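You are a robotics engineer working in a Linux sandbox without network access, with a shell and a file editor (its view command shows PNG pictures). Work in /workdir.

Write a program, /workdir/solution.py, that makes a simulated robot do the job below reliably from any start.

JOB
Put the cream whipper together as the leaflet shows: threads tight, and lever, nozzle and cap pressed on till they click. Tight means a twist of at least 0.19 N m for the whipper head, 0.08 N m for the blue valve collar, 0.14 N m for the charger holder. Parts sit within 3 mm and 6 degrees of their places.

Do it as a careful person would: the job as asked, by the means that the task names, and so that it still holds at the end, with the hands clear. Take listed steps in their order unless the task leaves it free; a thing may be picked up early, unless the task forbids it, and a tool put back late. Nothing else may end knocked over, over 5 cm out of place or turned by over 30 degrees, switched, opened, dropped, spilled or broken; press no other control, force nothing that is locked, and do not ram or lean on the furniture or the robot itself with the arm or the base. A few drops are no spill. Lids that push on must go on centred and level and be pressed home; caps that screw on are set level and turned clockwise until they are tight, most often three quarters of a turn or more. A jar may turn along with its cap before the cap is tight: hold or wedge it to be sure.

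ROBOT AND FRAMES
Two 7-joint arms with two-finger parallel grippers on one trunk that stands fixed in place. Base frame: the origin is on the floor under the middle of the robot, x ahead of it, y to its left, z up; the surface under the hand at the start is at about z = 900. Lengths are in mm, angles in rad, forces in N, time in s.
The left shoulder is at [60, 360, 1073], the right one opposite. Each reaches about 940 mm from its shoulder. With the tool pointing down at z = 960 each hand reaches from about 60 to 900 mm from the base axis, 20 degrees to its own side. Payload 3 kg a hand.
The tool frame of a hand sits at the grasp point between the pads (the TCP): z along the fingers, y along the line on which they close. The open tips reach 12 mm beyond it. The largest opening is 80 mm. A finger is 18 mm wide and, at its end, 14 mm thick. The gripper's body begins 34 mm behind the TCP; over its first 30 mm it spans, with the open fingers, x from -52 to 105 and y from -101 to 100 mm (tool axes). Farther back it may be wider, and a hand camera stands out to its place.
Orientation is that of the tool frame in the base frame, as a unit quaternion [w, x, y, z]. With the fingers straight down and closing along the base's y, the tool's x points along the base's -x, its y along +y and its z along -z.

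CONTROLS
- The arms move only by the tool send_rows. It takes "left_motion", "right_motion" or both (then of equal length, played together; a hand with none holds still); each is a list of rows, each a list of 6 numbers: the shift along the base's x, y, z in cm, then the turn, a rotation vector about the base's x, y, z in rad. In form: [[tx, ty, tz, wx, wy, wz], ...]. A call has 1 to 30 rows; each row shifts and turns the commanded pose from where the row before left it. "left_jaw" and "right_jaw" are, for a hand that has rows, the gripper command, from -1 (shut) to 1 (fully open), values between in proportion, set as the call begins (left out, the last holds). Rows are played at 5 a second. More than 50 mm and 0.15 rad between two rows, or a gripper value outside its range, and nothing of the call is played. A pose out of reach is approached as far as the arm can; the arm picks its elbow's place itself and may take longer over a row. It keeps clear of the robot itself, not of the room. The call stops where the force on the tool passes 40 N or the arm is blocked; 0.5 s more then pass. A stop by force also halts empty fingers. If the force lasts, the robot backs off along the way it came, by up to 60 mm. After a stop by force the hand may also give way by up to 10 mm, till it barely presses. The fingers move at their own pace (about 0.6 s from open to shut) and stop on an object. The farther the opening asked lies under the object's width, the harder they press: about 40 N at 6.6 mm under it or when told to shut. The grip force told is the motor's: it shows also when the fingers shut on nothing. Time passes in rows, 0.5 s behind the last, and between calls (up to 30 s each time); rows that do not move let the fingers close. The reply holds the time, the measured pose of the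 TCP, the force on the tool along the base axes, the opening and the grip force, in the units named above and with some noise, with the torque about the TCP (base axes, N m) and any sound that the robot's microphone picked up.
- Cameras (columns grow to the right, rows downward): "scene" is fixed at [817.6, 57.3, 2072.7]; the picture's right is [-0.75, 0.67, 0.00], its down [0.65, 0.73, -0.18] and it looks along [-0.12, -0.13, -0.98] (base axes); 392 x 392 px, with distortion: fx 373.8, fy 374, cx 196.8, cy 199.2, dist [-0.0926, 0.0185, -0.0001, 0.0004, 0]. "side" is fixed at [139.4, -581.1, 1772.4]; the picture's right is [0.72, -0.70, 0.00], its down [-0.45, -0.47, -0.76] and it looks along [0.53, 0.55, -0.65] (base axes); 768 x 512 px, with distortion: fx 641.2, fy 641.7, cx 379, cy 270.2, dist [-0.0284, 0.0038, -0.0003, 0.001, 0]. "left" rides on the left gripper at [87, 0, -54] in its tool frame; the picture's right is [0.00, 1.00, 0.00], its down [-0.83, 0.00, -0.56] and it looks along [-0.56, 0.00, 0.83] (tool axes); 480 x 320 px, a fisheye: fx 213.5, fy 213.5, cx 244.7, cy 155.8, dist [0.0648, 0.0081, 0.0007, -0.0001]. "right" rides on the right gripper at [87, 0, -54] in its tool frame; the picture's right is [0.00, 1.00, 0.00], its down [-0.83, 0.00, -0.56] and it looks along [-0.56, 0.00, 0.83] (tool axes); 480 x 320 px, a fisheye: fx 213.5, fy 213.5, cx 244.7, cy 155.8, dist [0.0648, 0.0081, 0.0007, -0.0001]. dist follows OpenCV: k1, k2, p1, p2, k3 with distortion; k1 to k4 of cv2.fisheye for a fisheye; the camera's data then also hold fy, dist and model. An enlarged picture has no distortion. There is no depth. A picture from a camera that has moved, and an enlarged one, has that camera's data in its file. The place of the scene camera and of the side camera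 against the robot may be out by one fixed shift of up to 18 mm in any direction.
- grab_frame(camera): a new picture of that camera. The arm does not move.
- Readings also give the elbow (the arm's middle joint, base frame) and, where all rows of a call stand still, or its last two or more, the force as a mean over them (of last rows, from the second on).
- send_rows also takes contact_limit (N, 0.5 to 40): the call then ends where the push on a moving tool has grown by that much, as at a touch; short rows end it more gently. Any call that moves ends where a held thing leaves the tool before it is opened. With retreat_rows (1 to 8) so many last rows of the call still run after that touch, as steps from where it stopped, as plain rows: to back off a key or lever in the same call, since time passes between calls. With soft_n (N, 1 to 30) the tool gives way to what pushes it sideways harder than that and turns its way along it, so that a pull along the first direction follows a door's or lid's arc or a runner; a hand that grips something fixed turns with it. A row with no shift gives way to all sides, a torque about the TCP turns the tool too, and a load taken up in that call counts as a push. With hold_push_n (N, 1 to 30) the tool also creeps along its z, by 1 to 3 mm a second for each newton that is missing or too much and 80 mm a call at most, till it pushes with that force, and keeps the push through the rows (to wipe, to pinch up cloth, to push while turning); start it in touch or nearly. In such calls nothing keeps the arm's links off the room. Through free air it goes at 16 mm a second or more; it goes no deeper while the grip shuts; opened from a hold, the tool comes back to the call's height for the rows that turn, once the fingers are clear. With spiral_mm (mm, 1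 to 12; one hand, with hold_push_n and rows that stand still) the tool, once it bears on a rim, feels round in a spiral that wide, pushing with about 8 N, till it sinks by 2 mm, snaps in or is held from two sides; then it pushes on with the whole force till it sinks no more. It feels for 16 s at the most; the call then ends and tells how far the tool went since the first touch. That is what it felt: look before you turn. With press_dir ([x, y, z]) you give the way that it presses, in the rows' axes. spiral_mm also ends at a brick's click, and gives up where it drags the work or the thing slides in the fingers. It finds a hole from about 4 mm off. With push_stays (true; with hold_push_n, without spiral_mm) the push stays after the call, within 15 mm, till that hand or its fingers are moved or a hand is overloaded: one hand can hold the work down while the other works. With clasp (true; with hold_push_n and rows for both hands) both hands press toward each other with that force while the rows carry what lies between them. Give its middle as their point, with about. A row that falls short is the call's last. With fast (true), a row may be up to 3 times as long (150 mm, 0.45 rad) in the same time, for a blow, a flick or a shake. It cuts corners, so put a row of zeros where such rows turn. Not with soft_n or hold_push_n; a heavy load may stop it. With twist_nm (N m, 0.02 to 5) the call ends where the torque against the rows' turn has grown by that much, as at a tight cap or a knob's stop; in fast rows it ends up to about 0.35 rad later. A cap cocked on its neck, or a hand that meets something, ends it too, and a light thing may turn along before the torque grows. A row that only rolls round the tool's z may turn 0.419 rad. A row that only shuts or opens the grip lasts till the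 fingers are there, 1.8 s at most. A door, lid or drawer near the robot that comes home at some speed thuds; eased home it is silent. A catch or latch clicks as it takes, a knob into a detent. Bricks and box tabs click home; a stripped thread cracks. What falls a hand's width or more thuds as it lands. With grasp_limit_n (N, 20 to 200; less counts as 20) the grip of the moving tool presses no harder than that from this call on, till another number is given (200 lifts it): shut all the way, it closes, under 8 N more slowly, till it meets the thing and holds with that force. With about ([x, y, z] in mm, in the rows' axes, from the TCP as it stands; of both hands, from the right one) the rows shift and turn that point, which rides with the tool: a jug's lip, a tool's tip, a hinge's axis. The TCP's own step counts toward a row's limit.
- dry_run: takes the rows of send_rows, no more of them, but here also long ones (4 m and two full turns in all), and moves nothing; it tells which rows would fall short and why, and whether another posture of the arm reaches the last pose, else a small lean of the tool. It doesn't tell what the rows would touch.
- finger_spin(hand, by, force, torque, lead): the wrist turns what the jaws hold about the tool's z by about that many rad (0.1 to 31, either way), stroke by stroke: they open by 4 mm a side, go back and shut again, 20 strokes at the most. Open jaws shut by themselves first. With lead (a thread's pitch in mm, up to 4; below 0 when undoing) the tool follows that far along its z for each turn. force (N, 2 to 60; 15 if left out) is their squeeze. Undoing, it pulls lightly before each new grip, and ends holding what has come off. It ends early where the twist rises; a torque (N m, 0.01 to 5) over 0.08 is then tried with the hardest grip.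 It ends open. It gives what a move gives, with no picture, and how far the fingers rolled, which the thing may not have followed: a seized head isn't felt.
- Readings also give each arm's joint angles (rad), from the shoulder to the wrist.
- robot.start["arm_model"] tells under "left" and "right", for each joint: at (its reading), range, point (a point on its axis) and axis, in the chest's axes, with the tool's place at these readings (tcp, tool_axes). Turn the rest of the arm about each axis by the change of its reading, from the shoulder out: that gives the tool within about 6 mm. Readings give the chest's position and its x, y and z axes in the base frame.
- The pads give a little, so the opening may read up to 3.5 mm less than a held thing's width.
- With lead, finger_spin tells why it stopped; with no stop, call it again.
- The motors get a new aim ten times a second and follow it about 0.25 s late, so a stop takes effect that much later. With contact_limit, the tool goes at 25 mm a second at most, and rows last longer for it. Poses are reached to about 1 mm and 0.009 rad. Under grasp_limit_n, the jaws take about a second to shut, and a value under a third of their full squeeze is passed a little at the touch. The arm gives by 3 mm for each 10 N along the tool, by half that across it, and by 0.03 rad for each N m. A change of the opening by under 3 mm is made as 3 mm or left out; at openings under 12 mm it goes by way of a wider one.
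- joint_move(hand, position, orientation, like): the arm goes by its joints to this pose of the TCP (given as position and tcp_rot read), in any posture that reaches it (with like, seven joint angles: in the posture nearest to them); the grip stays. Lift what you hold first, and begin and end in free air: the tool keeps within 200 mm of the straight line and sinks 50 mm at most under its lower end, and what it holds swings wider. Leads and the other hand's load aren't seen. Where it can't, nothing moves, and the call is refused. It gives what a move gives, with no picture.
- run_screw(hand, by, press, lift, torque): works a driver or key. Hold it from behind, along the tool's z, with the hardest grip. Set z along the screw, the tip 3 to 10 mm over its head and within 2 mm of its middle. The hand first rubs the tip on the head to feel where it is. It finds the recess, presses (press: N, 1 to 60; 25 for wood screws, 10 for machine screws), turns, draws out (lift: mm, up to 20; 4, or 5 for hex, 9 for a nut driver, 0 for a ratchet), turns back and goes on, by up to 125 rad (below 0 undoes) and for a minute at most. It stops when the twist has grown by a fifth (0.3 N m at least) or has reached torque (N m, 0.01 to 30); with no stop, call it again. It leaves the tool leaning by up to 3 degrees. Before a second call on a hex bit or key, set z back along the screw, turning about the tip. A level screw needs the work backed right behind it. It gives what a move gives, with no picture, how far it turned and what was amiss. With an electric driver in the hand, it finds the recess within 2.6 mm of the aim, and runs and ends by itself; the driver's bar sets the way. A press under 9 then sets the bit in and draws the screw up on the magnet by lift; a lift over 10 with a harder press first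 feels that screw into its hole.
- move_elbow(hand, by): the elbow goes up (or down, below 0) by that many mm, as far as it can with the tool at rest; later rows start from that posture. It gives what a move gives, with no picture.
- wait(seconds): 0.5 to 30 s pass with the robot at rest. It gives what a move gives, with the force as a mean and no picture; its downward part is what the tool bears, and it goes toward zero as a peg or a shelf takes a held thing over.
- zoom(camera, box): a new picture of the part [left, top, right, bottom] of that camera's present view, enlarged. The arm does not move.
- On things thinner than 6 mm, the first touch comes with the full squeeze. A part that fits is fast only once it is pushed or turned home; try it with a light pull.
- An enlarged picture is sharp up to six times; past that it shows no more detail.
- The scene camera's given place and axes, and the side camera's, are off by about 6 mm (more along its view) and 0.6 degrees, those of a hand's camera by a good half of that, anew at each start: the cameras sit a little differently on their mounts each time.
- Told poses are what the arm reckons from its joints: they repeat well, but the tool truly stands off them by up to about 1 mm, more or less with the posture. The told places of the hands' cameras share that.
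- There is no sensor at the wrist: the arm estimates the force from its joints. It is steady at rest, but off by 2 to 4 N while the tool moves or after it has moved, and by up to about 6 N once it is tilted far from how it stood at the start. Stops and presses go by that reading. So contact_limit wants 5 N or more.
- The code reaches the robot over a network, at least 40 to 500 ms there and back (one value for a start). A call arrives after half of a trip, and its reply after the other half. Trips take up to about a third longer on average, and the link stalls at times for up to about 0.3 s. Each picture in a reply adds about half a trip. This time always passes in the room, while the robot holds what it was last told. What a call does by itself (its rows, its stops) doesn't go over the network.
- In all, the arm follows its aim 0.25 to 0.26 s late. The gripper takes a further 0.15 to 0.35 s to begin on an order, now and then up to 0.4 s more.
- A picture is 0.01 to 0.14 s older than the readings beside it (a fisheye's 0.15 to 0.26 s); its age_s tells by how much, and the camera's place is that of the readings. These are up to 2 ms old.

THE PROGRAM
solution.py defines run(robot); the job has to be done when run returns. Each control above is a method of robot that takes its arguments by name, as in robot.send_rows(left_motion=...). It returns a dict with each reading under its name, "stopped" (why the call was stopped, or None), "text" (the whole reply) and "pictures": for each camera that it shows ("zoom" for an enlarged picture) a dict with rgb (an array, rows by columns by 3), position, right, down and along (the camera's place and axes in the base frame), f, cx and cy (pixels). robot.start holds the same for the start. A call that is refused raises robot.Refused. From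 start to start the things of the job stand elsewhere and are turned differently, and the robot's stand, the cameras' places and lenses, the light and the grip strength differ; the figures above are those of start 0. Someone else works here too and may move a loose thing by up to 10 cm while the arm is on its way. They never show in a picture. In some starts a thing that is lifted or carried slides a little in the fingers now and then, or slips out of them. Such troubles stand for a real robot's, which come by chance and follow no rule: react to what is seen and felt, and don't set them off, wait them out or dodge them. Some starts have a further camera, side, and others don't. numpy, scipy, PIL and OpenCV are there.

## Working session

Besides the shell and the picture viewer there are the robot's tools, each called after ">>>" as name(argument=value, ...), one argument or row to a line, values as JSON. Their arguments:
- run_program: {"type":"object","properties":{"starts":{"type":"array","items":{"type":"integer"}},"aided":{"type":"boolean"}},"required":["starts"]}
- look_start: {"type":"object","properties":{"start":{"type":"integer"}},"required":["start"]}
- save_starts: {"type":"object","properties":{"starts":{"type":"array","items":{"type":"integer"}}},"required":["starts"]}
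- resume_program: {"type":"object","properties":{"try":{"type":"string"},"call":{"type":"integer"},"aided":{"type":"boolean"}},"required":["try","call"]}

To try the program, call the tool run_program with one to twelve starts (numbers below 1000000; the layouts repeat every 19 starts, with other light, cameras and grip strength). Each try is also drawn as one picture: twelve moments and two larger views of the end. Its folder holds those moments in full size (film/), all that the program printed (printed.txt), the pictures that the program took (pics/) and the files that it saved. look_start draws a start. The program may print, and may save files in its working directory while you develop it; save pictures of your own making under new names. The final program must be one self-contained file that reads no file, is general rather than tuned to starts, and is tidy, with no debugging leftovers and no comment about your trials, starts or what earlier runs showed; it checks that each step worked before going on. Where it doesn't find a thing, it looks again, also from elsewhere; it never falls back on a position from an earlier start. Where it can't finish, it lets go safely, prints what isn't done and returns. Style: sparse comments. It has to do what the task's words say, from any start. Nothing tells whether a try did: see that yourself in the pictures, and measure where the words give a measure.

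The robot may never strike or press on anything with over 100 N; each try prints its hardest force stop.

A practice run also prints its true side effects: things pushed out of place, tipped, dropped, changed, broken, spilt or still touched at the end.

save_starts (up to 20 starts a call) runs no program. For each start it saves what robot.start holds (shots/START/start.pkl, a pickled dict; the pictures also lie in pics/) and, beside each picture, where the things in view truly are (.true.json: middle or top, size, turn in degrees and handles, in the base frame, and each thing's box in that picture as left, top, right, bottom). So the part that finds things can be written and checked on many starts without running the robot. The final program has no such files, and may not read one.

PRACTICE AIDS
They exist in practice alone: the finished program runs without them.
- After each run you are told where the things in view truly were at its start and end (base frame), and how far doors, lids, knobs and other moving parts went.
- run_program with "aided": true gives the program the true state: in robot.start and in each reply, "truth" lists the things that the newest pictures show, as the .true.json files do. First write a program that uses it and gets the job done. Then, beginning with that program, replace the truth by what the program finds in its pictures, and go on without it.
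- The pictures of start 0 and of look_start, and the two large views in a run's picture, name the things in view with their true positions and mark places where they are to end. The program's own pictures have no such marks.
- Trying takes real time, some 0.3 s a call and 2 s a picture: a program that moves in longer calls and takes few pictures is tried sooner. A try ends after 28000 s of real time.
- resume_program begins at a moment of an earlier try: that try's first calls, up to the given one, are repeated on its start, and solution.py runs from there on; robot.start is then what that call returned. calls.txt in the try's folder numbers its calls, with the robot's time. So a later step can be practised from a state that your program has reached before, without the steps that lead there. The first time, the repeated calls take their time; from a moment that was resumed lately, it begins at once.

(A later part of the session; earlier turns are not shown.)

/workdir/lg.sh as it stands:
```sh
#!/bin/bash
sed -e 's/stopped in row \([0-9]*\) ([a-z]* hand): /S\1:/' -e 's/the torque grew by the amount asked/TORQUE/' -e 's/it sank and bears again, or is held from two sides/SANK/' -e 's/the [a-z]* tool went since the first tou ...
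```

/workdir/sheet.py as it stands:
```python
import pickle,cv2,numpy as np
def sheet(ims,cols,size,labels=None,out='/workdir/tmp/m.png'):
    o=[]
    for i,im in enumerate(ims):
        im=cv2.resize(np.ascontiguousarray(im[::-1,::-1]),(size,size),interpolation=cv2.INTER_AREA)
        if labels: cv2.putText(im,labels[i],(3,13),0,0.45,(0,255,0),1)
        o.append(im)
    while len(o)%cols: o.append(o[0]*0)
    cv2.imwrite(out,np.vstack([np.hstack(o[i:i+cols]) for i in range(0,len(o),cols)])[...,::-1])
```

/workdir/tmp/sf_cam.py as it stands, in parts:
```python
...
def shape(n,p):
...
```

```bash
cd /workdir && sed -i 's/011_/012_/' tmp/a.py; cat > tmp/a.py <<'E'
import re,glob,numpy as np
for f in sorted(glob.glob('runs/012_*/log.txt')):
    out=[];last=None;o2=[]
    for l in open(f):
        m=re.match(r'(picked|up|over|touch|spiral|press) ([\d.]+) \[(.*?)\] yaw (\S+).* o (\S+) (\S+) \| (\w+) (\S+) y(\S+) t(\d+)',l)
        if not m: continue
        d=np.array(eval(m[8]))-eval(m[3])
        v=np.array([np.hypot(*d[:2]),d[2],int(m[10])])
        if m[1]=='picked': last=v
        elif abs(v-last).max()>1.6: out.append((m[7],m[1],m[2],v.round(1).tolist())); last=v
        if m[1] in('touch','spiral','press') and m[7]!='gasket': o2.append('%s:%s%d%s'%(m[1][0],m[7][:3],eval(m[8])[2],'*' if 'snap' in l else ''))
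    print(f[9:-8],out,' '.join(o2))
E
python tmp/a.py; ./lg.sh runs/012_start0/log.txt | grep -A6 "^over.*lever" | cut -c1-250 | head -4;  ./lg.sh runs/012_start*/log.txt | grep "^press" | sed -e 's/| bottle[^|]* t0//' | cut -c1-160 | head -8; ./lg.sh runs/012_start2/log.txt runs/012_start7/log.txt runs/012_start22/log.txt | grep -B2 "^DROP" | cut -c1-140
```

```text
start0 [('gasket', 'touch', '28.7', [0.5, -17.3, 5.0])] t:hea1095 t:val1112 t:col1118 t:lev1123 s:lev1114
start11 [('gasket', 'touch', '31.1', [0.7, -17.2, 0.0]), ('lever', 'press', '308.9', [12.3, -12.2, 0.0]), ('nozzle', 'spiral', '490.5', [1.3, -27.6, 4.0]), ('cap', 'press', '521.8', [0.9, -8.0, 1.0])] t:hea1095 t:val1112 t:col1118 t:lev1124 s:lev1114 p:lev1113* t:cha1112 t:hol1130 t:hol1118 t:noz1151 s:noz1142* t:cap1179 p:cap1177*
start15 [] t:hea1095 t:val1112 t:col1118 t:lev1124 s:lev1114 p:lev1113* t:cha1112 t:hol1130 t:hol1118 t:noz1147 s:noz1143* t:cap1179 p:cap1177*
start2 [] t:hea1095 t:val1112 t:col1118 t:lev1114 p:lev1113* t:cha1123 s:cha1111 t:hol1177 s:hol1118
start20 [('head', 'over', '50.0', [0.6, -23.9, 0.0]), ('cap', 'press', '499.1', [0.8, -12.9, 1.0])] t:hea1095 t:val1112 t:col1118 t:lev1124 s:lev1114 p:lev1113* t:cha1121 s:cha1112 t:hol1129 t:hol1118 t:noz1147 s:noz1143* t:cap1179 p:cap1177*
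start22 [] t:hea1095
start6 [('nozzle', 'spiral', '473.4', [1.9, -26.2, 2.0]), ('cap', 'press', '507.6', [0.3, -7.6, 0.0])] t:hea1095 t:val1112 t:col1118 t:lev1124 s:lev1114 p:lev1113* t:cha1112 t:hol1129 t:hol1123 s:hol1118 t:noz1148 s:noz1143 p:noz1141* t:cap1178 p:cap1176*
start7 [] t:hea1095
over 254.6 [608.9,54.1,1154.3] yaw 177 F [-1.7,1,-1.8] Tz 0.06 o 12 40.3 | lever 621,53,1140 y86 t0
touch 257.6 [609.5,53.5,1136.6] yaw 177 F [-0.6,0,-1.9] Tz 0.08 o 12 39.1 | lever 622,53,1123 y86 t0 S11:force
spiral 275.5 [608.6,51.4,1128.1] yaw 177 F [5.1,4.5,7.3] Tz 0.05 o 12 39.8 | lever 621,51,1114 y86 t1 | bottle 584,54,964 y-93 t1 went [-0.9,-2,0.3]
BAD 278.9 [609.7,53.8,1125.6] yaw 178 F [2.1,1,-0.6] Tz 0.11 o 12.2 39.4 heard: snap stops so far: 1,the hardest at 42 N S14:the force on the tool passed its limit at 42 N (the readings are from after the stop)
press 308.9 [611.8,-49.2,1125.2] yaw 171 F [-0.4,-1.9,-1.4] Tz -0.04 o 12.5 25.2 | lever 624,-51,1113 y81 t0  heard: snap S12:force
press 521.8 [583.8,-59.7,1185] yaw 81 F [-1.5,0.4,-0.7] Tz -0.12 o 18.5 25.2 | cap 583,-60,1177 y-9 t1  heard: snap S16:force
press 281.8 [611.2,-46.3,1125.9] yaw 177 F [1,-0.5,1.2] Tz 0.03 o 12.1 39.6 | lever 624,-47,1113 y87 t0  heard: snap S13:force
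press 492.5 [586.7,-59.7,1190.5] yaw 87 F [0.2,0.1,0.8] Tz 0.09 o 17.9 40.2 | cap 587,-60,1177 y-3 t1  heard: snap S15:force
press 255.2 [610.2,3.5,1126.7] yaw 176 F [3.2,0.3,1.6] Tz 0.2 o 12.2 41.6 | lever 623,3,1113 y86 t0  heard: snap S14:force
press 283.2 [611.8,-44.2,1126] yaw 180 F [-0.4,-0.5,1.2] Tz -0.21 o 12.2 42.9 | lever 624,-44,1113 y91 t0  heard: snap S13:force
press 499.1 [586.6,-59.7,1189.9] yaw 88 F [-1.3,-0.6,3.2] Tz 0.02 o 18 43.2 | cap 587,-59,1177 y-2 t1  heard: snap S15:force
press 284.3 [610.6,-44.8,1125.8] yaw 176 F [2.5,1,-0.2] Tz -0.04 o 12.3 30.3 | lever 623,-45,1113 y87 t0  heard: snap S13:force
after 262.2 [586.2,5.7,1189.8] yaw 90 F [0.4,-1,-0.8] Tz -0.05 o 70 0.1 | lever 624,3,1113 y86 t0 | head 586,6,1087 y86 t0 | bottle 586,6,96
picked 271.2 [744.6,-160.4,1015.5] yaw -0 F [0.6,0.2,1.3] Tz 0.19 o 17.3 41.9 | charger 745,-160,964 y-90 t1
DROP 272.8 [ 745.  -160.4 1042. ]
--
picked 413.1 [614.3,-249.6,990.8] yaw 0 F [1.4,0.2,1.6] Tz 0.21 o 17.3 41.8 | nozzle 615,-250,964 y-90 t0
up 416.2 [614.3,-250,1221.9] yaw 0 F [1.1,-1,-1.1] Tz 0.17 o 17.3 41.9 | nozzle 615,-250,1195 y-90 t0
DROP 418.5 [ 592.   -78.1 1221.4]
--
picked 145.6 [600.4,210.8,990.4] yaw -0 F [0.4,-0.9,0.6] Tz 0.02 o 11 25.2 | valve 600,210,964 y-90 t0
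up 149.1 [600.4,210.8,1176.4] yaw -0 F [-0.3,-0.1,0.5] Tz -0.08 o 11 25.1 | valve 600,210,1150 y-90 t0
DROP 151.3 [ 583.7  -41.4 1176.4]
--
after 119.8 [584.8,-44.5,1170.5] yaw -50 F [1.5,1.7,-0.4] Tz 0.04 o 69.8 0.1 | head 585,-44,1087 y85 t0 | head 585,-44,1087 y85 t0 | bottle 
picked 129.1 [600,210.3,990.7] yaw 0 F [1.9,1.6,-0.5] Tz 0.09 o 10.9 24.2 | valve 600,210,964 y-90 t0
DROP 131.8 [ 600.5  210.1 1086.7]
dropped 134.4 [600.5,210.1,1086.6] yaw 0 F [1,2.4,-1.6] Tz 0.14 o 0 19.5 | valve 600,210,964 y-108 t0
picked 141.4 [599.8,210.4,990.8] yaw 0 F [1,2.3,-0.3] Tz 0.03 o 10.9 23.9 | valve 600,210,964 y-106 t0
DROP 144.1 [ 599.9  210.1 1093.2]
```

```bash
cd /workdir
mkdir -p src && cat > src/a_geom.py <<'E'
"""Puts the cream whipper together: one hand holds the bottle while the other fits the parts."""
from dataclasses import dataclass

import cv2
import numpy as np
from scipy.spatial import ConvexHull
from scipy.spatial.transform import Rotation

COUNTER = 900.0
BOARD = COUNTER + 64.0
UP = np.array([0.0, 0.0, 1.0])


# Poses are 4 x 4 matrices in mm; angles are in degrees unless they go to the robot.

def frame(position=(0, 0, 0), axes=np.eye(3)):
    pose = np.eye(4)
    pose[:3, :3], pose[:3, 3] = axes, position
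    return pose


def shift(x=0.0, y=0.0, z=0.0):
    return frame((x, y, z))


def twist(step):
    return frame(step[:3], cv2.Rodrigues(np.array(step[3:], float))[0])


def turn(x=0.0, y=0.0, z=0.0):
    return twist(np.radians([0, 0, 0, x, y, z]))


def inverse(pose):
    return frame(-pose[:3, 3] @ pose[:3, :3], pose[:3, :3].T)


def apply(pose, points):
    return np.asarray(points) @ pose[:3, :3].T + pose[:3, 3]


def moved_to(pose, position):
    return frame(position, pose[:3, :3])


def step_between(start, end):
    spin = Rotation.from_matrix(end[:3, :3] @ start[:3, :3].T).as_rotvec()
    return np.r_[end[:3, 3] - start[:3, 3], spin]


def stepped(pose, step):
    return frame(pose[:3, 3] + step[:3], twist(step)[:3, :3] @ pose[:3, :3])


def norm(vector):
    return np.linalg.norm(vector, axis=-1)


def unit(vector):
    return vector / np.maximum(norm(vector), 1e-9)[..., None]


def bearing(vector):
    return np.degrees(np.arctan2(vector[1], vector[0]))


def wrap(angle):
    return (angle + 180) % 360 - 180


def tilt(pose):
    return np.degrees(np.arccos(np.clip(pose[2, 2], -1, 1)))


def upright(pose):
    return shift(*pose[:3, 3]) @ turn(z=bearing(pose[:3, 0]))


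DOWN = turn(y=180)
LEVEL = frame(axes=[[0, 0, 1], [0, -1, 0], [1, 0, 0]])


class Piece:
    """A convex piece of a thing; rims are further edges on its top, as (radius, centre)."""

    def __init__(self, colour, corners, rims=()):
        self.colour, self.corners, self.rims = colour, np.array(corners, float), rims
        self.planes = np.unique(ConvexHull(self.corners).equations.round(4), axis=0)


def circle(radius, centre, count=40):
    angles = np.linspace(0, 2 * np.pi, count, endpoint=False)
    return np.c_[np.cos(angles), np.sin(angles), 0 * angles] * radius + centre


def lathe(colour, *profile, at=(0, 0), rims=()):
    corners = np.vstack([circle(r, (*at, z)) for r, z in profile])
    return Piece(colour, corners, [(r, (*at, profile[-1][1])) for r in rims])


def block(xs, ys, zs):
    return np.array([(x, y, z) for x in xs for y in ys for z in zs], float)


BOSS, PIN = 15.5, -17.7
SHAPES = {
    'bottle': [lathe('steel', (30.1, 0), (30.1, 107.7), (28.3, 115.4), (23.2, 121.2)),
               lathe('steel', (22, 121.2), (22, 137.6), rims=(22, 17.5))],
    'gasket': [lathe('red', (16.3, 0), (16.3, 8)), lathe('red', (21.5, 8), (21.5, 11))],
    'head': [lathe('black', (29.2, 0), (29.2, 23.3), (26.5, 25.7)),
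             lathe('steel', (8.9, 25.7), (8.9, 37), at=(0, BOSS)),
             lathe('steel', (9.6, 25.7), (9.6, 37), at=(0, -BOSS)),
             lathe('steel', (2.9, 25.7), (2.9, 33.4), (1.5, 36), at=(PIN, 0))],
    'valve': [lathe('brass', (4.7, 0), (4.7, 12)), lathe('brass', (6, 12), (6, 23.5), (4.7, 25.7))],
    'collar': [lathe('blue', (12.5, 0), (12.5, 25.6), (9.9, 27.5)),
               lathe('blue', (5.5, 27.5), (5.5, 36.6), (4.5, 38.2))],
    'lever': [lathe('blue', (6.5, 0), (6.5, 12.2), (5.6, 15.9)),
              Piece('blue', np.vstack([block([x], [-y, y], [0, 8.2])
                                       for x, y in ((-4, 4.5), (-40, 7), (-43.8, 4))]))],
    'charger': [lathe('steel', (4.3, 0), (4.3, 11)),
                lathe('steel', (6.5, 11.7), (9, 22), (9, 58.2), (7.35, 63.5), (3.3, 65.2))],
    'holder': [lathe('black', (13.2, 0), (13.4, 65.3), (12.2, 70), (7.5, 72))],
    'nozzle': [lathe('white', (9.6, 0), (9.6, 12), (8.85, 24), (5.5, 44))],
    'cap': [lathe('red', (9.55, 0), (9.55, 12.6), (6, 16))],
}
E
cat > tmp/a.py <<'E'
from sheet import *
L=pickle.load(open('runs/012_start15/log.pkl','rb'))
L=[e for e in L if e['tag'] in('lifted',) and e['n']!='head']+[e for e in L if e['tag']=='pre' and e['n'] in('valve','charger','nozzle','lever')]
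sheet([e['pic']['rgb'] for e in L],4,400,[e['tag']+' '+e['n'] for e in L])
E
PYTHONPATH=.:$PYTHONPATH python tmp/a.py
```

```text
(no output)
```

View /workdir/tmp/m.png

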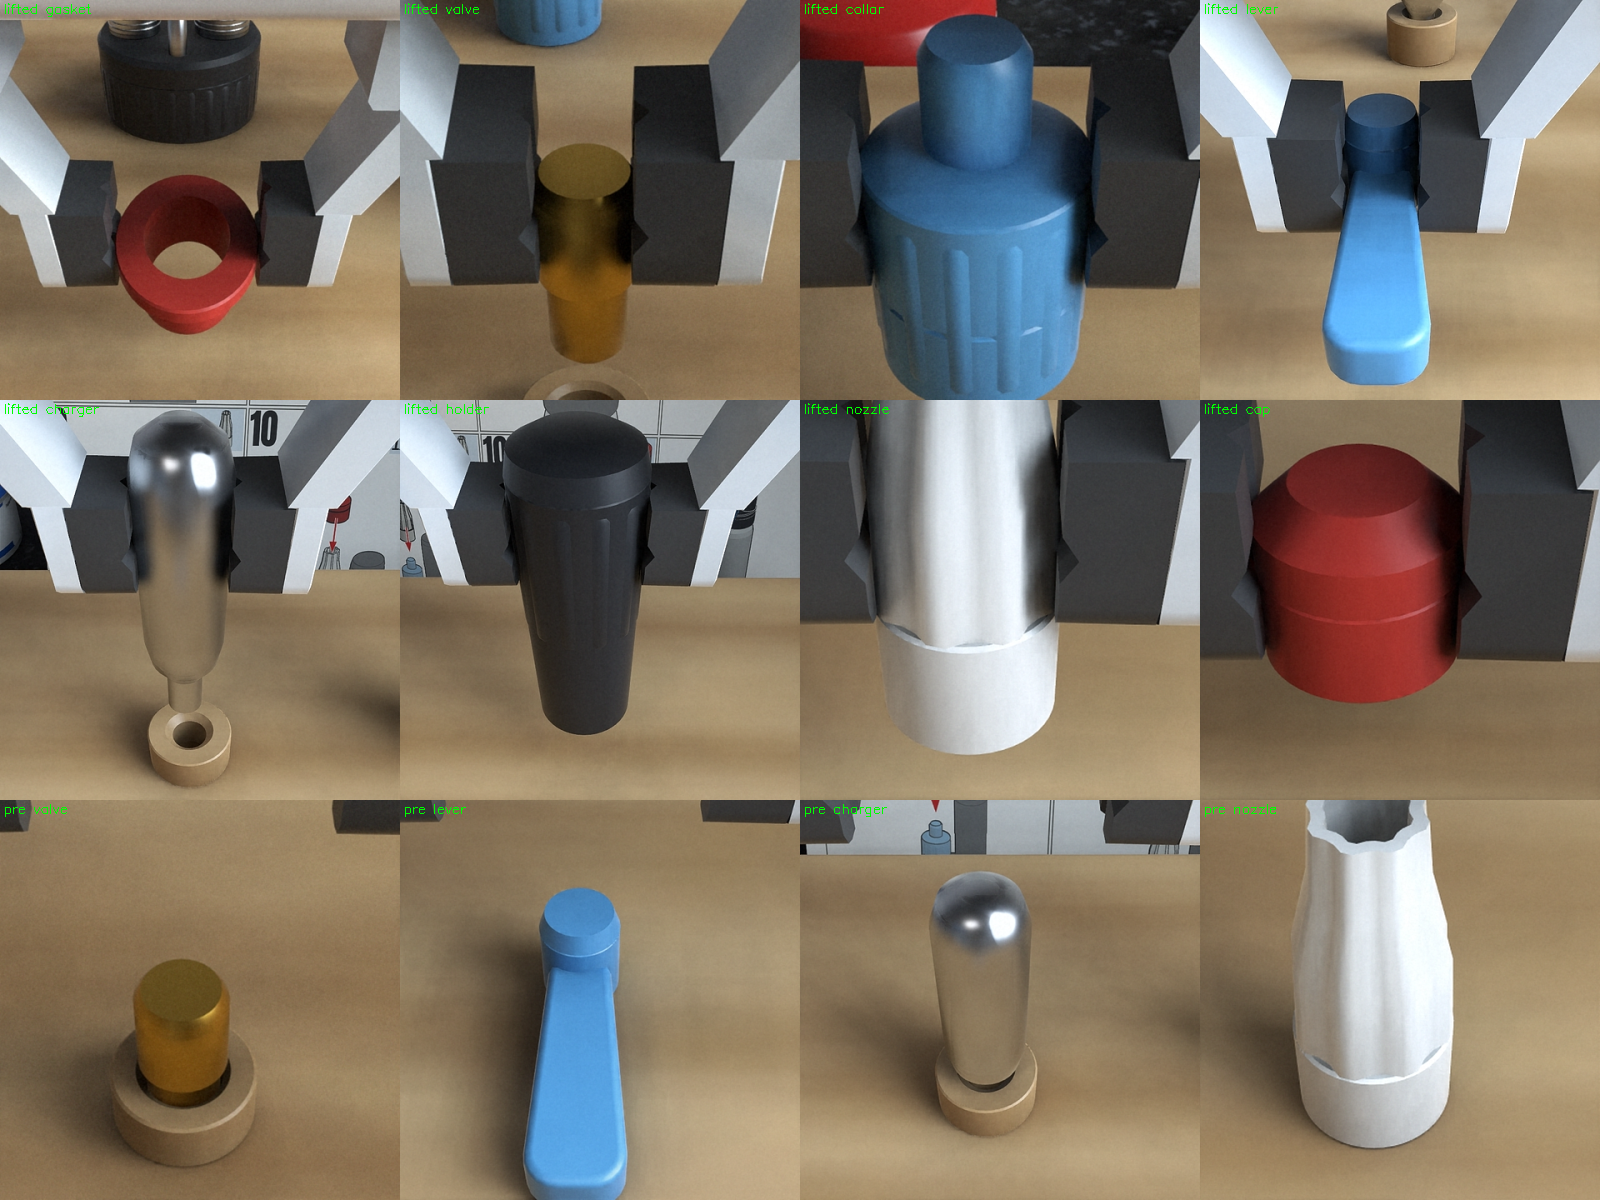

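```bash
cd /workdir && cat > dev.py <<'E'
import pickle,glob,sys,time,numpy as np,cv2
np.set_printoptions(precision=2,suppress=True,linewidth=200)
for f in sorted(glob.glob('/workdir/src/*.py')): exec(compile(open(f).read(),f,'exec'))
from sheet import sheet
def qpose(p,q): return frame(p,Rotation.from_quat([*q[1:],q[0]]).as_matrix())
def true_poses(truth):
    o={}
    for t in truth:
        n=t['name'].split()[-1]
        if n in SHAPES:
            T=shift(*t['centre'][:2],t['foot_top_z'][0])@turn(z=t['yaw']+90)
            if n=='lever': T=T@shift(18.65)
            o[n]=T
    return o
MOUNT0=frame((87,0,-54),np.array([[0,1,0],[-0.8276,0,-0.5613],[-0.5613,0,0.8276]]).T)
def load(run): return pickle.load(open(f'/workdir/runs/{run}/log.pkl','rb'))
def runs(p): return [f.split('/')[-2] for f in sorted(glob.glob(f'/workdir/runs/{p}_*/log.pkl'))]
E
cat > tmp/a.py <<'E'
from dev import *
import collections
S=collections.defaultdict(list)
def st(n,px):
    l=np.log(px+8.); S[n].append(np.percentile(np.c_[l[:,0]-l[:,1],l[:,2]-l[:,1],px.max(1)],[15,50,85],axis=0))
for r in runs('011')+runs('012')[-4:]:
    for e in load(r):
        if e['tag'] not in('pre','lifted'): continue
        p=e['pic']; T=true_poses(e['truth']); n=e['n']
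        if n not in T: continue
        C=inverse(frame(p['position'],np.c_[p['right'],p['down'],p['along']]))
        pc=max(SHAPES[n],key=lambda s:np.ptp(s.corners[:,0]))
        q=apply(C@T[n],pc.corners); uv=q[:,:2]/q[:,2:]*p['f']+[p['cx'],p['cy']]
        m=np.zeros((480,480),np.uint8); cv2.fillConvexPoly(m,cv2.convexHull(uv.astype(np.int32)),1)
        d=cv2.distanceTransform(m,2,3); im=cv2.blur(p['rgb'],(3,3)).astype(float)
        if n!='gasket': st(n+' '+e['tag'],im[d>0.4*d.max()])
        if e['tag']=='pre' and n in('valve','lever','gasket'):
            d=cv2.distanceTransform(1-m,2,3); st('wood',im[(d>30)&(d<70)])
for n,v in sorted(S.items()):
    v=np.array(v); print('%-15s'%n,*['%s %.2f [%.2f %.2f] %.2f'%(k,v[:,0,i].min(),v[:,1,i].min(),v[:,1,i].max(),v[:,2,i].max()) for i,k in enumerate(('lr','lb','v'))])
for s in (0,3,8):
    st=pickle.load(open(f'shots/{s}/start.pkl','rb')); p=st['pictures']['left']
    print((inverse(qpose(st['left_position'],st['left_tcp_rot']))@frame(p['position'],np.c_[p['right'],p['down'],p['along']]))[:3,2:].T,p['f'],p['cx'],p['cy'],p['dist'],p['rgb'].shape,p['model'])
E
export PYTHONPATH=.:$PYTHONPATH; python tmp/a.py
```

```text
cap lifted      lr 0.84 [0.98 1.12] 1.18 lb -0.37 [-0.26 -0.09] -0.02 v 83.00 [117.00 184.00] 219.00
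cap pre         lr 0.79 [0.97 1.12] 1.16 lb -0.37 [-0.27 -0.09] -0.02 v 94.00 [119.00 186.00] 222.00
charger lifted  lr -0.06 [0.10 0.21] 0.26 lb -0.41 [-0.30 -0.14] 0.05 v 65.00 [107.00 145.00] 152.00
charger pre     lr -0.05 [0.13 0.26] 0.27 lb -0.42 [-0.39 -0.23] 0.04 v 82.00 [103.00 156.00] 166.00
collar lifted   lr -0.60 [-0.51 -0.38] -0.28 lb 0.15 [0.18 0.32] 0.38 v 88.00 [116.00 186.00] 220.00
collar pre      lr -0.60 [-0.52 -0.38] -0.29 lb 0.16 [0.19 0.32] 0.36 v 87.00 [129.00 184.00] 220.00
head lifted     lr -0.10 [-0.05 0.08] 0.20 lb -0.16 [-0.07 0.08] 0.13 v 18.00 [24.00 39.00] 96.00
head pre        lr -0.09 [-0.06 0.07] 0.14 lb -0.11 [-0.06 0.08] 0.12 v 19.00 [25.00 47.00] 89.00
holder lifted   lr -0.09 [-0.02 0.14] 0.20 lb -0.22 [-0.13 0.04] 0.10 v 32.00 [38.00 48.00] 56.00
holder pre      lr -0.08 [0.00 0.17] 0.21 lb -0.26 [-0.15 0.02] 0.10 v 30.00 [32.00 48.00] 55.00
lever lifted    lr -0.63 [-0.61 -0.46] 0.03 lb -0.02 [0.18 0.35] 0.36 v 97.00 [136.00 232.00] 246.00
lever pre       lr -0.62 [-0.60 -0.45] 0.22 lb -0.30 [0.18 0.33] 0.34 v 89.00 [153.00 228.00] 234.00
nozzle lifted   lr -0.06 [-0.05 0.10] 0.15 lb -0.20 [-0.14 0.03] 0.04 v 104.00 [149.00 242.00] 254.00
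nozzle pre      lr -0.06 [-0.03 0.14] 0.19 lb -0.28 [-0.16 0.01] 0.04 v 118.00 [173.00 230.00] 254.00
valve lifted    lr 0.16 [0.20 0.41] 0.49 lb -1.35 [-1.04 -0.69] -0.20 v 10.00 [64.00 127.00] 140.00
valve pre       lr 0.20 [0.21 0.47] 0.50 lb -1.34 [-1.20 -0.79] -0.75 v 73.00 [76.00 141.00] 144.00
wood            lr -0.26 [0.12 0.29] 0.32 lb -0.43 [-0.40 -0.22] 0.16 v 71.00 [98.00 187.00] 216.00
[[ -0.56  -0.     0.83]
 [ 87.3   -0.2  -52.9 ]] 213.5 244.7 155.8 [ 0.06  0.01  0.   -0.  ] (320, 480, 3) fisheye
[[ -0.56  -0.     0.83]
 [ 87.4   -0.3  -52.8 ]] 213.5 244.7 155.8 [ 0.06  0.01  0.   -0.  ] (320, 480, 3) fisheye
[[ -0.56   0.     0.83]
 [ 86.39  -0.57 -52.87]] 213.5 244.7 155.8 [ 0.06  0.01  0.   -0.  ] (320, 480, 3) fisheye
```

```bash
cd /workdir && cat > src/b_vision.py <<'E'


# Seeing: the outlines of the known shapes are fitted to the edges in the hand cameras' pictures.

MOUNT = frame((87, 0, -54), np.transpose([[0, 1, 0], [-0.8276, 0, -0.5613], [-0.5613, 0, 0.8276]]))
CONTRAST = {'red': (0, 1, 0.3), 'blue': (0, -0.9, 0.9), 'brass': (0, 0.3, -1), 'black': (-1, 0, 0)}


def tones(rgb):
    """Brightness, red over green and blue over green, all as logarithms."""
    logs = np.log(cv2.GaussianBlur(rgb.astype(np.float32), (0, 0), 0.8) + 8)
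    return np.dstack([logs.mean(2), logs[..., 0] - logs[..., 1], logs[..., 2] - logs[..., 1]])


def sample(image, pixels):
    pixels = np.ascontiguousarray(pixels, np.float32)
    return cv2.remap(image, pixels, None, cv2.INTER_LINEAR, borderMode=cv2.BORDER_REPLICATE)


def camera_axes(picture):
    return np.c_[picture['right'], picture['down'], picture['along']]


class Camera:
    """A hand camera; the error of its mount is learnt from several views of one thing."""

    def __init__(self, picture):
        self.lens = picture
        self.error = np.zeros(6)
        self.weight = np.diag(1 / np.array([3, 3, 3, 0.007, 0.007, 0.007]) ** 2)
        self.calibrated = False

    def pixels(self, points):
        angle = np.arctan2(norm(points[..., :2]), points[..., 2])
        radius = angle * np.polyval([*self.lens['dist'][::-1], 1], angle ** 2) * self.lens['f']
        return unit(points[..., :2]) * radius[..., None] + (self.lens['cx'], self.lens['cy'])


@dataclass
class Body:
    """A shape at a pose; slack is how far it may be off along and about the given axes."""
    pieces: list
    pose: np.ndarray
    slack: tuple = (3, 3, 0, 0, 0, 0)
    axes: np.ndarray = None
    quality: float = 0.0

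    def __post_init__(self):
        if self.axes is None:
            self.axes = shift(*self.pose[:3, 3])
        self.sigma = np.maximum(self.slack, 0.01) * np.repeat([1, np.pi / 180], 3)
        self.guess, self.offset = self.pose, np.zeros(6)

    def displace(self, offset):
        self.offset = offset
        self.pose = self.axes @ twist(offset) @ inverse(self.axes) @ self.guess


def blocked(eye, points, piece, pose):
    """Which of the points have the piece between them and the eye."""
    back = inverse(pose)
    eye = apply(back, eye)
    rate = (apply(back, points) - eye) @ piece.planes[:, :3].T + 1e-12
    crossing = -(piece.planes[:, :3] @ eye + piece.planes[:, 3]) / rate
    return np.where(rate < 0, crossing, 0).max(1) < np.where(rate > 0, crossing, 1).min(1).clip(max=1)


def spread_along(loop, pixels, spacing):
    """Evenly spaced points on a closed line, with its outward normals in the picture."""
    sides = np.roll(pixels, -1, 0) - pixels
    ends = np.r_[0, np.cumsum(norm(sides))]
    marks = np.arange(0, ends[-1] - 1e-3, max(spacing, ends[-1] / 400))
    side = np.searchsorted(ends, marks, 'right') - 1
    share = (marks - ends[side]) / norm(sides)[side]
    normals = unit(sides[side][:, ::-1] * (1, -1))
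    normals *= np.sign(np.sum(normals * (pixels[side] - pixels.mean(0))))
    return loop[side] + (np.roll(loop, -1, 0) - loop)[side] * share[:, None], normals


class View:
    """An enlarged picture; screens are bodies that may hide what is looked for."""

    def __init__(self, picture, camera, tcp):
        self.camera, self.f = camera, picture['f']
        self.centre = np.array([picture['cx'], picture['cy']])
        self.tones = tones(picture['rgb'])
        self.size = np.array(self.tones.shape[1::-1])
        self.tool = frame(tcp, camera_axes(picture) @ MOUNT[:3, :3].T)
        self.screens = []

    @property
    def pose(self):
        return self.tool @ MOUNT @ twist(self.camera.error)

    def pixels(self, points):
        local = apply(inverse(self.pose), points)
        return local[..., :2] / np.maximum(local[..., 2:], 5) * self.f + self.centre

    def point(self, pixel, height):
        ray = self.pose[:3, :3] @ np.r_[(pixel - self.centre) / self.f, 1]
        return self.pose[:3, 3] + ray * (height - self.pose[2, 3]) / min(ray[2], -1e-3)

    def scale(self, point):
        return self.f / max(apply(inverse(self.pose), point)[2], 30)

    def outline(self, body, others=()):
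        """The body's visible outline: points, normals in the picture and expected contrasts."""
        eye, found = self.pose[:3, 3], []
        for piece in body.pieces:
            corners = apply(body.pose, piece.corners)
            hull = cv2.convexHull(self.pixels(corners).astype(np.float32), returnPoints=False)
            loops = [corners[hull.ravel()]]
            if apply(inverse(body.pose), eye)[2] > piece.corners[:, 2].max() + 20:
                loops += [apply(body.pose, circle(*rim)) for rim in piece.rims]
            for loop in loops:
                spacing = np.clip(self.scale(loop.mean(0)), 2, 5)
                points, normals = spread_along(loop, self.pixels(loop), spacing)
                pixels = self.pixels(points)
                keep = ((pixels > 6) & (pixels < self.size - 7)).all(1)
                beside = points + 0.4 * normals @ self.pose[:3, :2].T
                for owner in (body, *others, *self.screens):
                    for screen in owner.pieces:
                        if screen is not piece:
                            alike = screen.colour == piece.colour and piece.colour in CONTRAST
                            ends = beside + unit(beside - eye) * (200 if alike else -1)
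                            keep &= ~blocked(eye, ends, screen, owner.pose)
                contrast = np.tile(CONTRAST.get(piece.colour, (0, 0, 0)), (len(points), 1))
                found.append(np.c_[points, normals, contrast][keep])
        return np.split(np.vstack(found), [3, 5], axis=1)


def edge_strength(image, pixels, normals, contrast, reach):
    change = sample(image, pixels - reach * normals) - sample(image, pixels + reach * normals)
    return np.where(contrast.any(1), (change * contrast).sum(2), norm(change * (1, 2, 2)))


def align(view, body, others=()):
    """Searches the body's slack for the pose at which its outline stands out best."""
    points, normals, contrast = view.outline(body, others)
    if len(points) < 12:
        return
    chosen = np.linspace(0, len(points) - 1, 110).astype(int)
    points, normals, contrast = points[chosen], normals[chosen], contrast[chosen]
    scale = view.scale(points.mean(0))
    local = apply(inverse(body.axes), points)
    dice = np.random.default_rng(0)
    best = np.zeros((1, 6))
    for count, width, reach in ((1200, 1.3, 1.6), (700, 0.3, 0.9), (400, 0.08, 0.5)):
        trials = np.vstack([best, best[np.arange(count) % len(best)] + dice.normal(0, width, (count, 6))])
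        offsets = trials * body.sigma
        moved = local @ Rotation.from_rotvec(-offsets[:, 3:]).as_matrix() + offsets[:, None, :3]
        image = cv2.GaussianBlur(view.tones, (0, 0), 0.5 * reach * scale)
        pixels = view.pixels(apply(body.axes, moved))
        strength = edge_strength(image, pixels, normals, contrast, max(1, reach * scale))
        score = np.tanh(strength / 0.6).mean(1) - 0.002 * (trials ** 2) @ (np.array(body.slack) > 0)
        best = trials[np.argsort(-score)[:12]]
    body.displace(best[0] * body.sigma)


def match_edges(view, body, others, reach):
    """Pairs outline points with the strongest edge within reach (mm) across the outline."""
    points, normals, contrast = view.outline(body, others)
    if len(points) < 12:
        return points[:0], normals[:0], normals[:0], 1.0, 12
    scale = view.scale(points.mean(0))
    steps = np.linspace(-1, 1, 33) * max(reach * scale, 2.5)
    pixels = view.pixels(points) + steps[:, None, None] * normals
    strength = edge_strength(view.tones, pixels, normals, contrast, 1.2)
    peak = strength.argmax(0)
    good = (peak > 0) & (peak < len(steps) - 1) & (strength.max(0) > 0.07)
    edges = pixels[peak, np.arange(len(peak))]
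    return points[good], normals[good], edges[good], scale, len(points)


def fit(views, body, others=(), calibrate=False):
    """Refines the body's pose, and with calibrate also the camera's mount, by least squares."""
    camera = views[0].camera
    before = camera.error
    prior = np.zeros((12, 12))
    prior[:6, :6] = np.diag(body.sigma ** -2)
    prior[6:, 6:] = camera.weight * (1 if calibrate else 1e9)
    matches = []
    for view in views:
        body.displace(np.zeros(6))
        align(view, body, others)
        matches.append(match_edges(view, body, others, 0.9))
    for reach, tolerances in ((0.7, (20, 1, 0.3)), (0.5, (0.2, 0.2)), (0.6, (0.15, 0.15))):
        for tolerance in tolerances:
            normal, pull = prior.copy(), prior @ np.r_[body.offset, camera.error - before]
            for view, (points, normals, edges, scale, _) in zip(views, matches):
                pass
    return body
E
cat > /tmp/fit.py <<'E'
def match_edges(view, body, others, reach):
    """Pairs outline points, in the body's frame, with the strongest edge within reach (mm)."""
    points, normals, contrast = view.outline(body, others)
    if len(points) < 12:
        return Match(points[:0], normals[:0], normals[:0], 1.0, 0.0)
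    scale = max(view.scale(points.mean(0)), 4)
    steps = np.linspace(-reach, reach, 33)
    pixels = view.pixels(points) + scale * steps[:, None, None] * normals
    strength = edge_strength(view.tones, pixels, normals, contrast, 1.2)
    peak = strength.argmax(0)
    good = (abs(steps[peak]) < reach) & (strength.max(0) > 0.07)
    edges = pixels[peak, np.arange(len(peak))]
    return Match(apply(inverse(body.pose), points[good]), normals[good], edges[good], scale,
                 np.mean(good & (abs(steps[peak]) < 0.3)))


def fit(views, body, others=(), calibrate=False):
    """Refines the body's pose, and with calibrate also the camera's mount, by least squares."""
    camera = views[0].camera
    before = camera.error
    prior = np.zeros((12, 12))
    prior[:6, :6] = np.diag(body.sigma ** -2)
    prior[6:, 6:] = camera.weight * (1 if calibrate else 1e9)
    matches = []
    for view in views:
        body.displace(np.zeros(6))
        align(view, body, others)
        matches.append(match_edges(view, body, others, 0.9))
    for tolerances, reach in (((20, 1, 0.3), 0.8), ((0.2, 0.2), 0.5), ((0.15, 0.15), 1.0)):
        for tolerance in tolerances:
            system, pull = prior.copy(), prior @ np.r_[body.offset, camera.error - before]
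            for view, match in zip(views, matches):
                slopes, misses = linearise(view, body, match)
                weights = 3 / (1 + (misses / tolerance) ** 2)
                system += slopes.T @ (slopes * weights[:, None])
                pull += slopes.T @ (misses * weights)
            change = np.linalg.solve(system, pull)
            body.displace(body.offset - change[:6])
            camera.error = camera.error - change[6:]
        matches = [match_edges(view, body, others, reach) for view in views]
    body.quality = min(match.quality for match in matches)
    if calibrate and body.quality > GOOD:
        camera.weight = np.linalg.inv(np.linalg.inv(system)[6:, 6:])
        camera.calibrated = True
    else:
        camera.error = before
    return body


def linearise(view, body, match):
    """The edges' misses (mm) and their slopes against the body's offset and the camera's error."""
    world = apply(body.pose, match.points)
    local = apply(inverse(view.pose), world)
    misses = ((view.pixels(world) - match.edges) * match.normals).sum(1) / match.scale
    depth = -(match.normals * local[:, :2]).sum(1) / local[:, 2]
    slope = np.c_[match.normals, depth] * view.f / local[:, 2:] / match.scale
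    push = slope @ view.pose[:3, :3].T @ body.axes[:3, :3]
    lever = apply(inverse(body.axes), world) - body.offset[:3]
    return np.c_[push, np.cross(lever, push), -slope, -np.cross(local, slope)], misses


def finger_pieces(opening):
    """The two fingers in the tool frame, a little larger than they are."""
    pieces = []
    for side in (-1, 1):
        pad, knuckle = (side * (opening / 2 + np.array(ys)) for ys in ((-0.3, 15), (12, 30)))
        pieces.append(Piece('finger', block((-10, 10), pad, (-10, 13))))
        pieces.append(Piece('finger', np.r_[block((-11, 11), pad + (side * 8, 0), [0]),
                                            block((-12, 12), knuckle, [-34])]))
    return pieces
E
python - <<'E'
s=open('/workdir/src/b_vision.py').read()
s=s[:s.index('def match_edges')]+open('/tmp/fit.py').read()
s=s.replace("'black': (-1, 0, 0)}\n","'black': (-1, 0, 0)}\nGOOD = 0.5\nMatch = namedtuple('Match', 'points normals edges scale quality')\n")
open('/workdir/src/b_vision.py','w').write(s)
s=open('/workdir/src/a_geom.py').read()
s=s.replace("from dataclasses","from collections import namedtuple\nfrom dataclasses")
open('/workdir/src/a_geom.py','w').write(s)
E
cat >> dev.py <<'E'
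ST0=pickle.load(open('/workdir/shots/0/start.pkl','rb'))
def cams(): return {h:Camera(ST0['pictures'][h]) for h in('left','right')}
def mkview(e,C):
    v=View(e['pic'],C[e['hand']],np.array(e['p'])); v.rgb=e['pic']['rgb']; v.screens=[Body(finger_pieces(e['o']),v.tool)]; return v
def draw(v,*bodies):
    im=v.rgb.copy()
    for b in bodies:
        oth=[o for o in bodies if o is not b]
        p,n,c=v.outline(b,oth)
        for u in v.pixels(p): cv2.circle(im,tuple((u*16).astype(int).tolist()),14,(0,255,0),-1,cv2.LINE_AA,4)
    return im
def placed(n,T): return [Piece(p.colour,apply(T,p.corners)) for p in SHAPES[n]]
E
cat > tmp/a.py <<'E'
from dev import *
for r in runs('010'):
    L=load(r); C=cams(); s=r[9:]+' '
    for h in C:
        E=[e for e in L if e['hand']==h and e['tag'].startswith('cal')]; E=[E[i] for i in(1,3,5)]
        n=E[0]['n']; T=shift(*E[0]['true'][:2],964); t=time.process_time()
        b=fit([mkview(e,C) for e in E],Body(SHAPES[n],shift(3,-2)@T,(5,5,0,0,0,0)),calibrate=True)
        print(s,h[0],'q%.2f'%b.quality,(b.pose-T)[:2,3],C[h].error*[1,1,1,57,57,57],'%.1fs'%(time.process_time()-t),end=' ')
        for e in L:
            if e['hand']==h and e['tag']=='hover' and abs(e['q'][1])>0.1:
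                n=e['n']; T=shift(*e['true'][:2],964)@shift(19 if n=='lever' else 0)
                b=fit([mkview(e,C)],Body(SHAPES[n],shift(3,-2)@T,(4,4,0,0,0,5 if n in('head','lever') else 0)))
                print('%s %.1f(%.2f)'%(n[:3],norm((b.pose-T)[:2,3]),b.quality),end=' ')
        print()
E
export PYTHONPATH=.:$PYTHONPATH; python tmp/a.py
```

```text
0  l q0.88 [-0.12 -0.3 ] [ 0.88  0.44 -2.95 -0.33 -0.15 -0.1 ] 0.2s val 0.3(0.60) gas 0.2(0.98) hea 0.2(0.55) hea 0.2(0.62) 
0  r q0.00 [ 2.39 -1.07] [0. 0. 0. 0. 0. 0.] 0.1s noz 1.1(0.85) lev 1.2(0.78) hol 1.0(0.54) cha 0.4(0.51) bot 0.5(0.43) 
1  l q0.75 [-0.06 -0.82] [-0.17  0.61  1.22 -0.04  0.03  0.04] 0.2s val 1.1(0.65) gas 0.3(0.86) hea 0.3(0.50) hea 0.4(0.60) 
1  r q1.00 [-0.19  0.71] [-0.48  0.3  -2.19  0.04  0.03  0.03] 0.2s noz 0.6(0.86) lev 0.9(0.99) hol 0.7(0.88) cha 1.0(0.52) bot 1.1(0.58) 
10  l q0.87 [0.04 0.17] [-1.47  0.88 -0.24 -0.21  0.1   0.1 ] 0.2s val 0.3(0.62) gas 0.3(0.94) hea 0.5(0.54) hea 0.6(0.67) 
10  r q1.00 [-0.   -0.55] [-1.3   0.25  3.44 -0.24 -0.2  -0.09] 0.2s noz 0.4(0.86) lev 0.5(0.99) hol 0.5(0.91) cha 0.7(0.59) bot 0.7(0.58) 
13  l q0.82 [ 0.34 -0.59] [-3.34 -0.16  4.12 -0.06 -0.4  -0.18] 0.2s val 1.2(0.60) gas 0.5(0.96) 
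13  r q0.99 [-0.01 -0.15] [ 1.34  0.07  6.14 -0.24 -0.14 -0.14] 0.2s noz 0.6(0.87) lev 0.5(0.98) hol 0.2(0.89) bot 0.5(0.62) 
15  l q0.87 [ 0.1  -0.25] [-2.14  1.23 -3.   -0.33 -0.16 -0.05] 0.2s val 0.0(0.61) gas 0.1(0.98) hea 0.3(0.53) hea 0.3(0.62) 
15  r q0.98 [-0.22 -0.14] [-2.42 -1.08 10.79 -0.32 -0.29 -0.12] 0.2s noz 0.3(0.86) lev 0.5(0.97) hol 0.1(0.91) cha 0.8(0.65) bot 0.5(0.58) 
17  l q0.00 [ 1.9  -0.73] [0. 0. 0. 0. 0. 0.] 0.1s val 0.9(0.66) gas 0.9(0.62) hea 1.1(0.53) hea 1.1(0.55) 
17  r q1.00 [ 0.13 -0.6 ] [ 1.92 -2.72 -0.62  0.27 -0.06 -0.1 ] 0.2s noz 0.7(0.87) lev 0.7(0.97) hol 1.1(0.96) cha 1.1(0.59) bot 1.1(0.61) 
4  l q0.87 [0.03 0.32] [ 2.31 -3.64 -4.24 -0.18  0.03 -0.06] 0.2s val 0.3(0.69) gas 0.4(0.97) 
4  r q1.00 [ 0.11 -0.27] [-0.48  0.29  2.29 -0.38  0.21  0.16] 0.2s noz 0.2(0.84) lev 0.2(0.93) bot 1.3(0.55) 
8  l q0.83 [-0.22 -1.25] [ 2.01 -1.32  8.51 -0.11 -0.22 -0.21] 0.2s val 1.1(0.63) gas 0.9(0.95) hea 1.0(0.55) hea 0.9(0.59) 
8  r q0.98 [0.55 0.47] [-0.04 -1.67  1.19  0.38  0.11  0.08] 0.2s noz 0.5(0.77) lev 0.9(0.96) hol 0.7(0.93) cha 0.5(0.60) bot 1.9(0.58) 
```

```bash
cd /workdir && sed -i 's/\[3, 3, 3, 0.007/[3, 3, 6, 0.007/' src/b_vision.py && cat >> dev.py <<'E'
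def calibrated(L):
    C=cams()
    for h,ns in(('left',('collar','gasket')),('right',('lever','holder','cap'))):
        for e in L:
            if e['hand']==h and e['n'] in ns and (e['tag']=='pre' or e['tag']=='after' and e['n']=='gasket' or e['tag']=='lifted' and e['n'] in('collar','lever','cap')):
                T=true_poses(e['truth'])
                if e['n'] in T: fit([mkview(e,C)],Body(SHAPES[e['n']],T[e['n']],(1.5,1.5,0.3,0,0,0) if not C[h].calibrated else (.6,.6,.3,0,0,0)),calibrate=True)
    return C
E
cat > tmp/a.py <<'E'
from dev import *
L=load('012_start15'); C=calibrated(L); print([c.error for c in C.values()])
ims=[];lab=[]
for e in L:
    if (e['tag'],e['n']) in(('pre','head'),('lifted','valve'),('lifted','charger'),('lifted','cap'),('hover','gasket')) or e['tag']=='after' and e['n']=='head' and 'after head' not in ' '.join(lab):
        n=e['n'] if e['n']!='gasket' else 'bottle'; v=mkview(e,C); b=fit([v],Body(SHAPES[n],true_poses(e['truth'])[n],(2,2,1,0,0,2)))
        ims.append(draw(v,b)); lab.append('%s %s %.2f'%(e['tag'],n,b.quality))
sheet(ims,3,600,lab)
E
export PYTHONPATH=.:$PYTHONPATH; python tmp/a.py
```

```text
[array([-2.14,  1.18, -3.21, -0.01, -0.  ,  0.  ]), array([-3.08, -0.53, 10.42, -0.  , -0.  , -0.  ])]
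```

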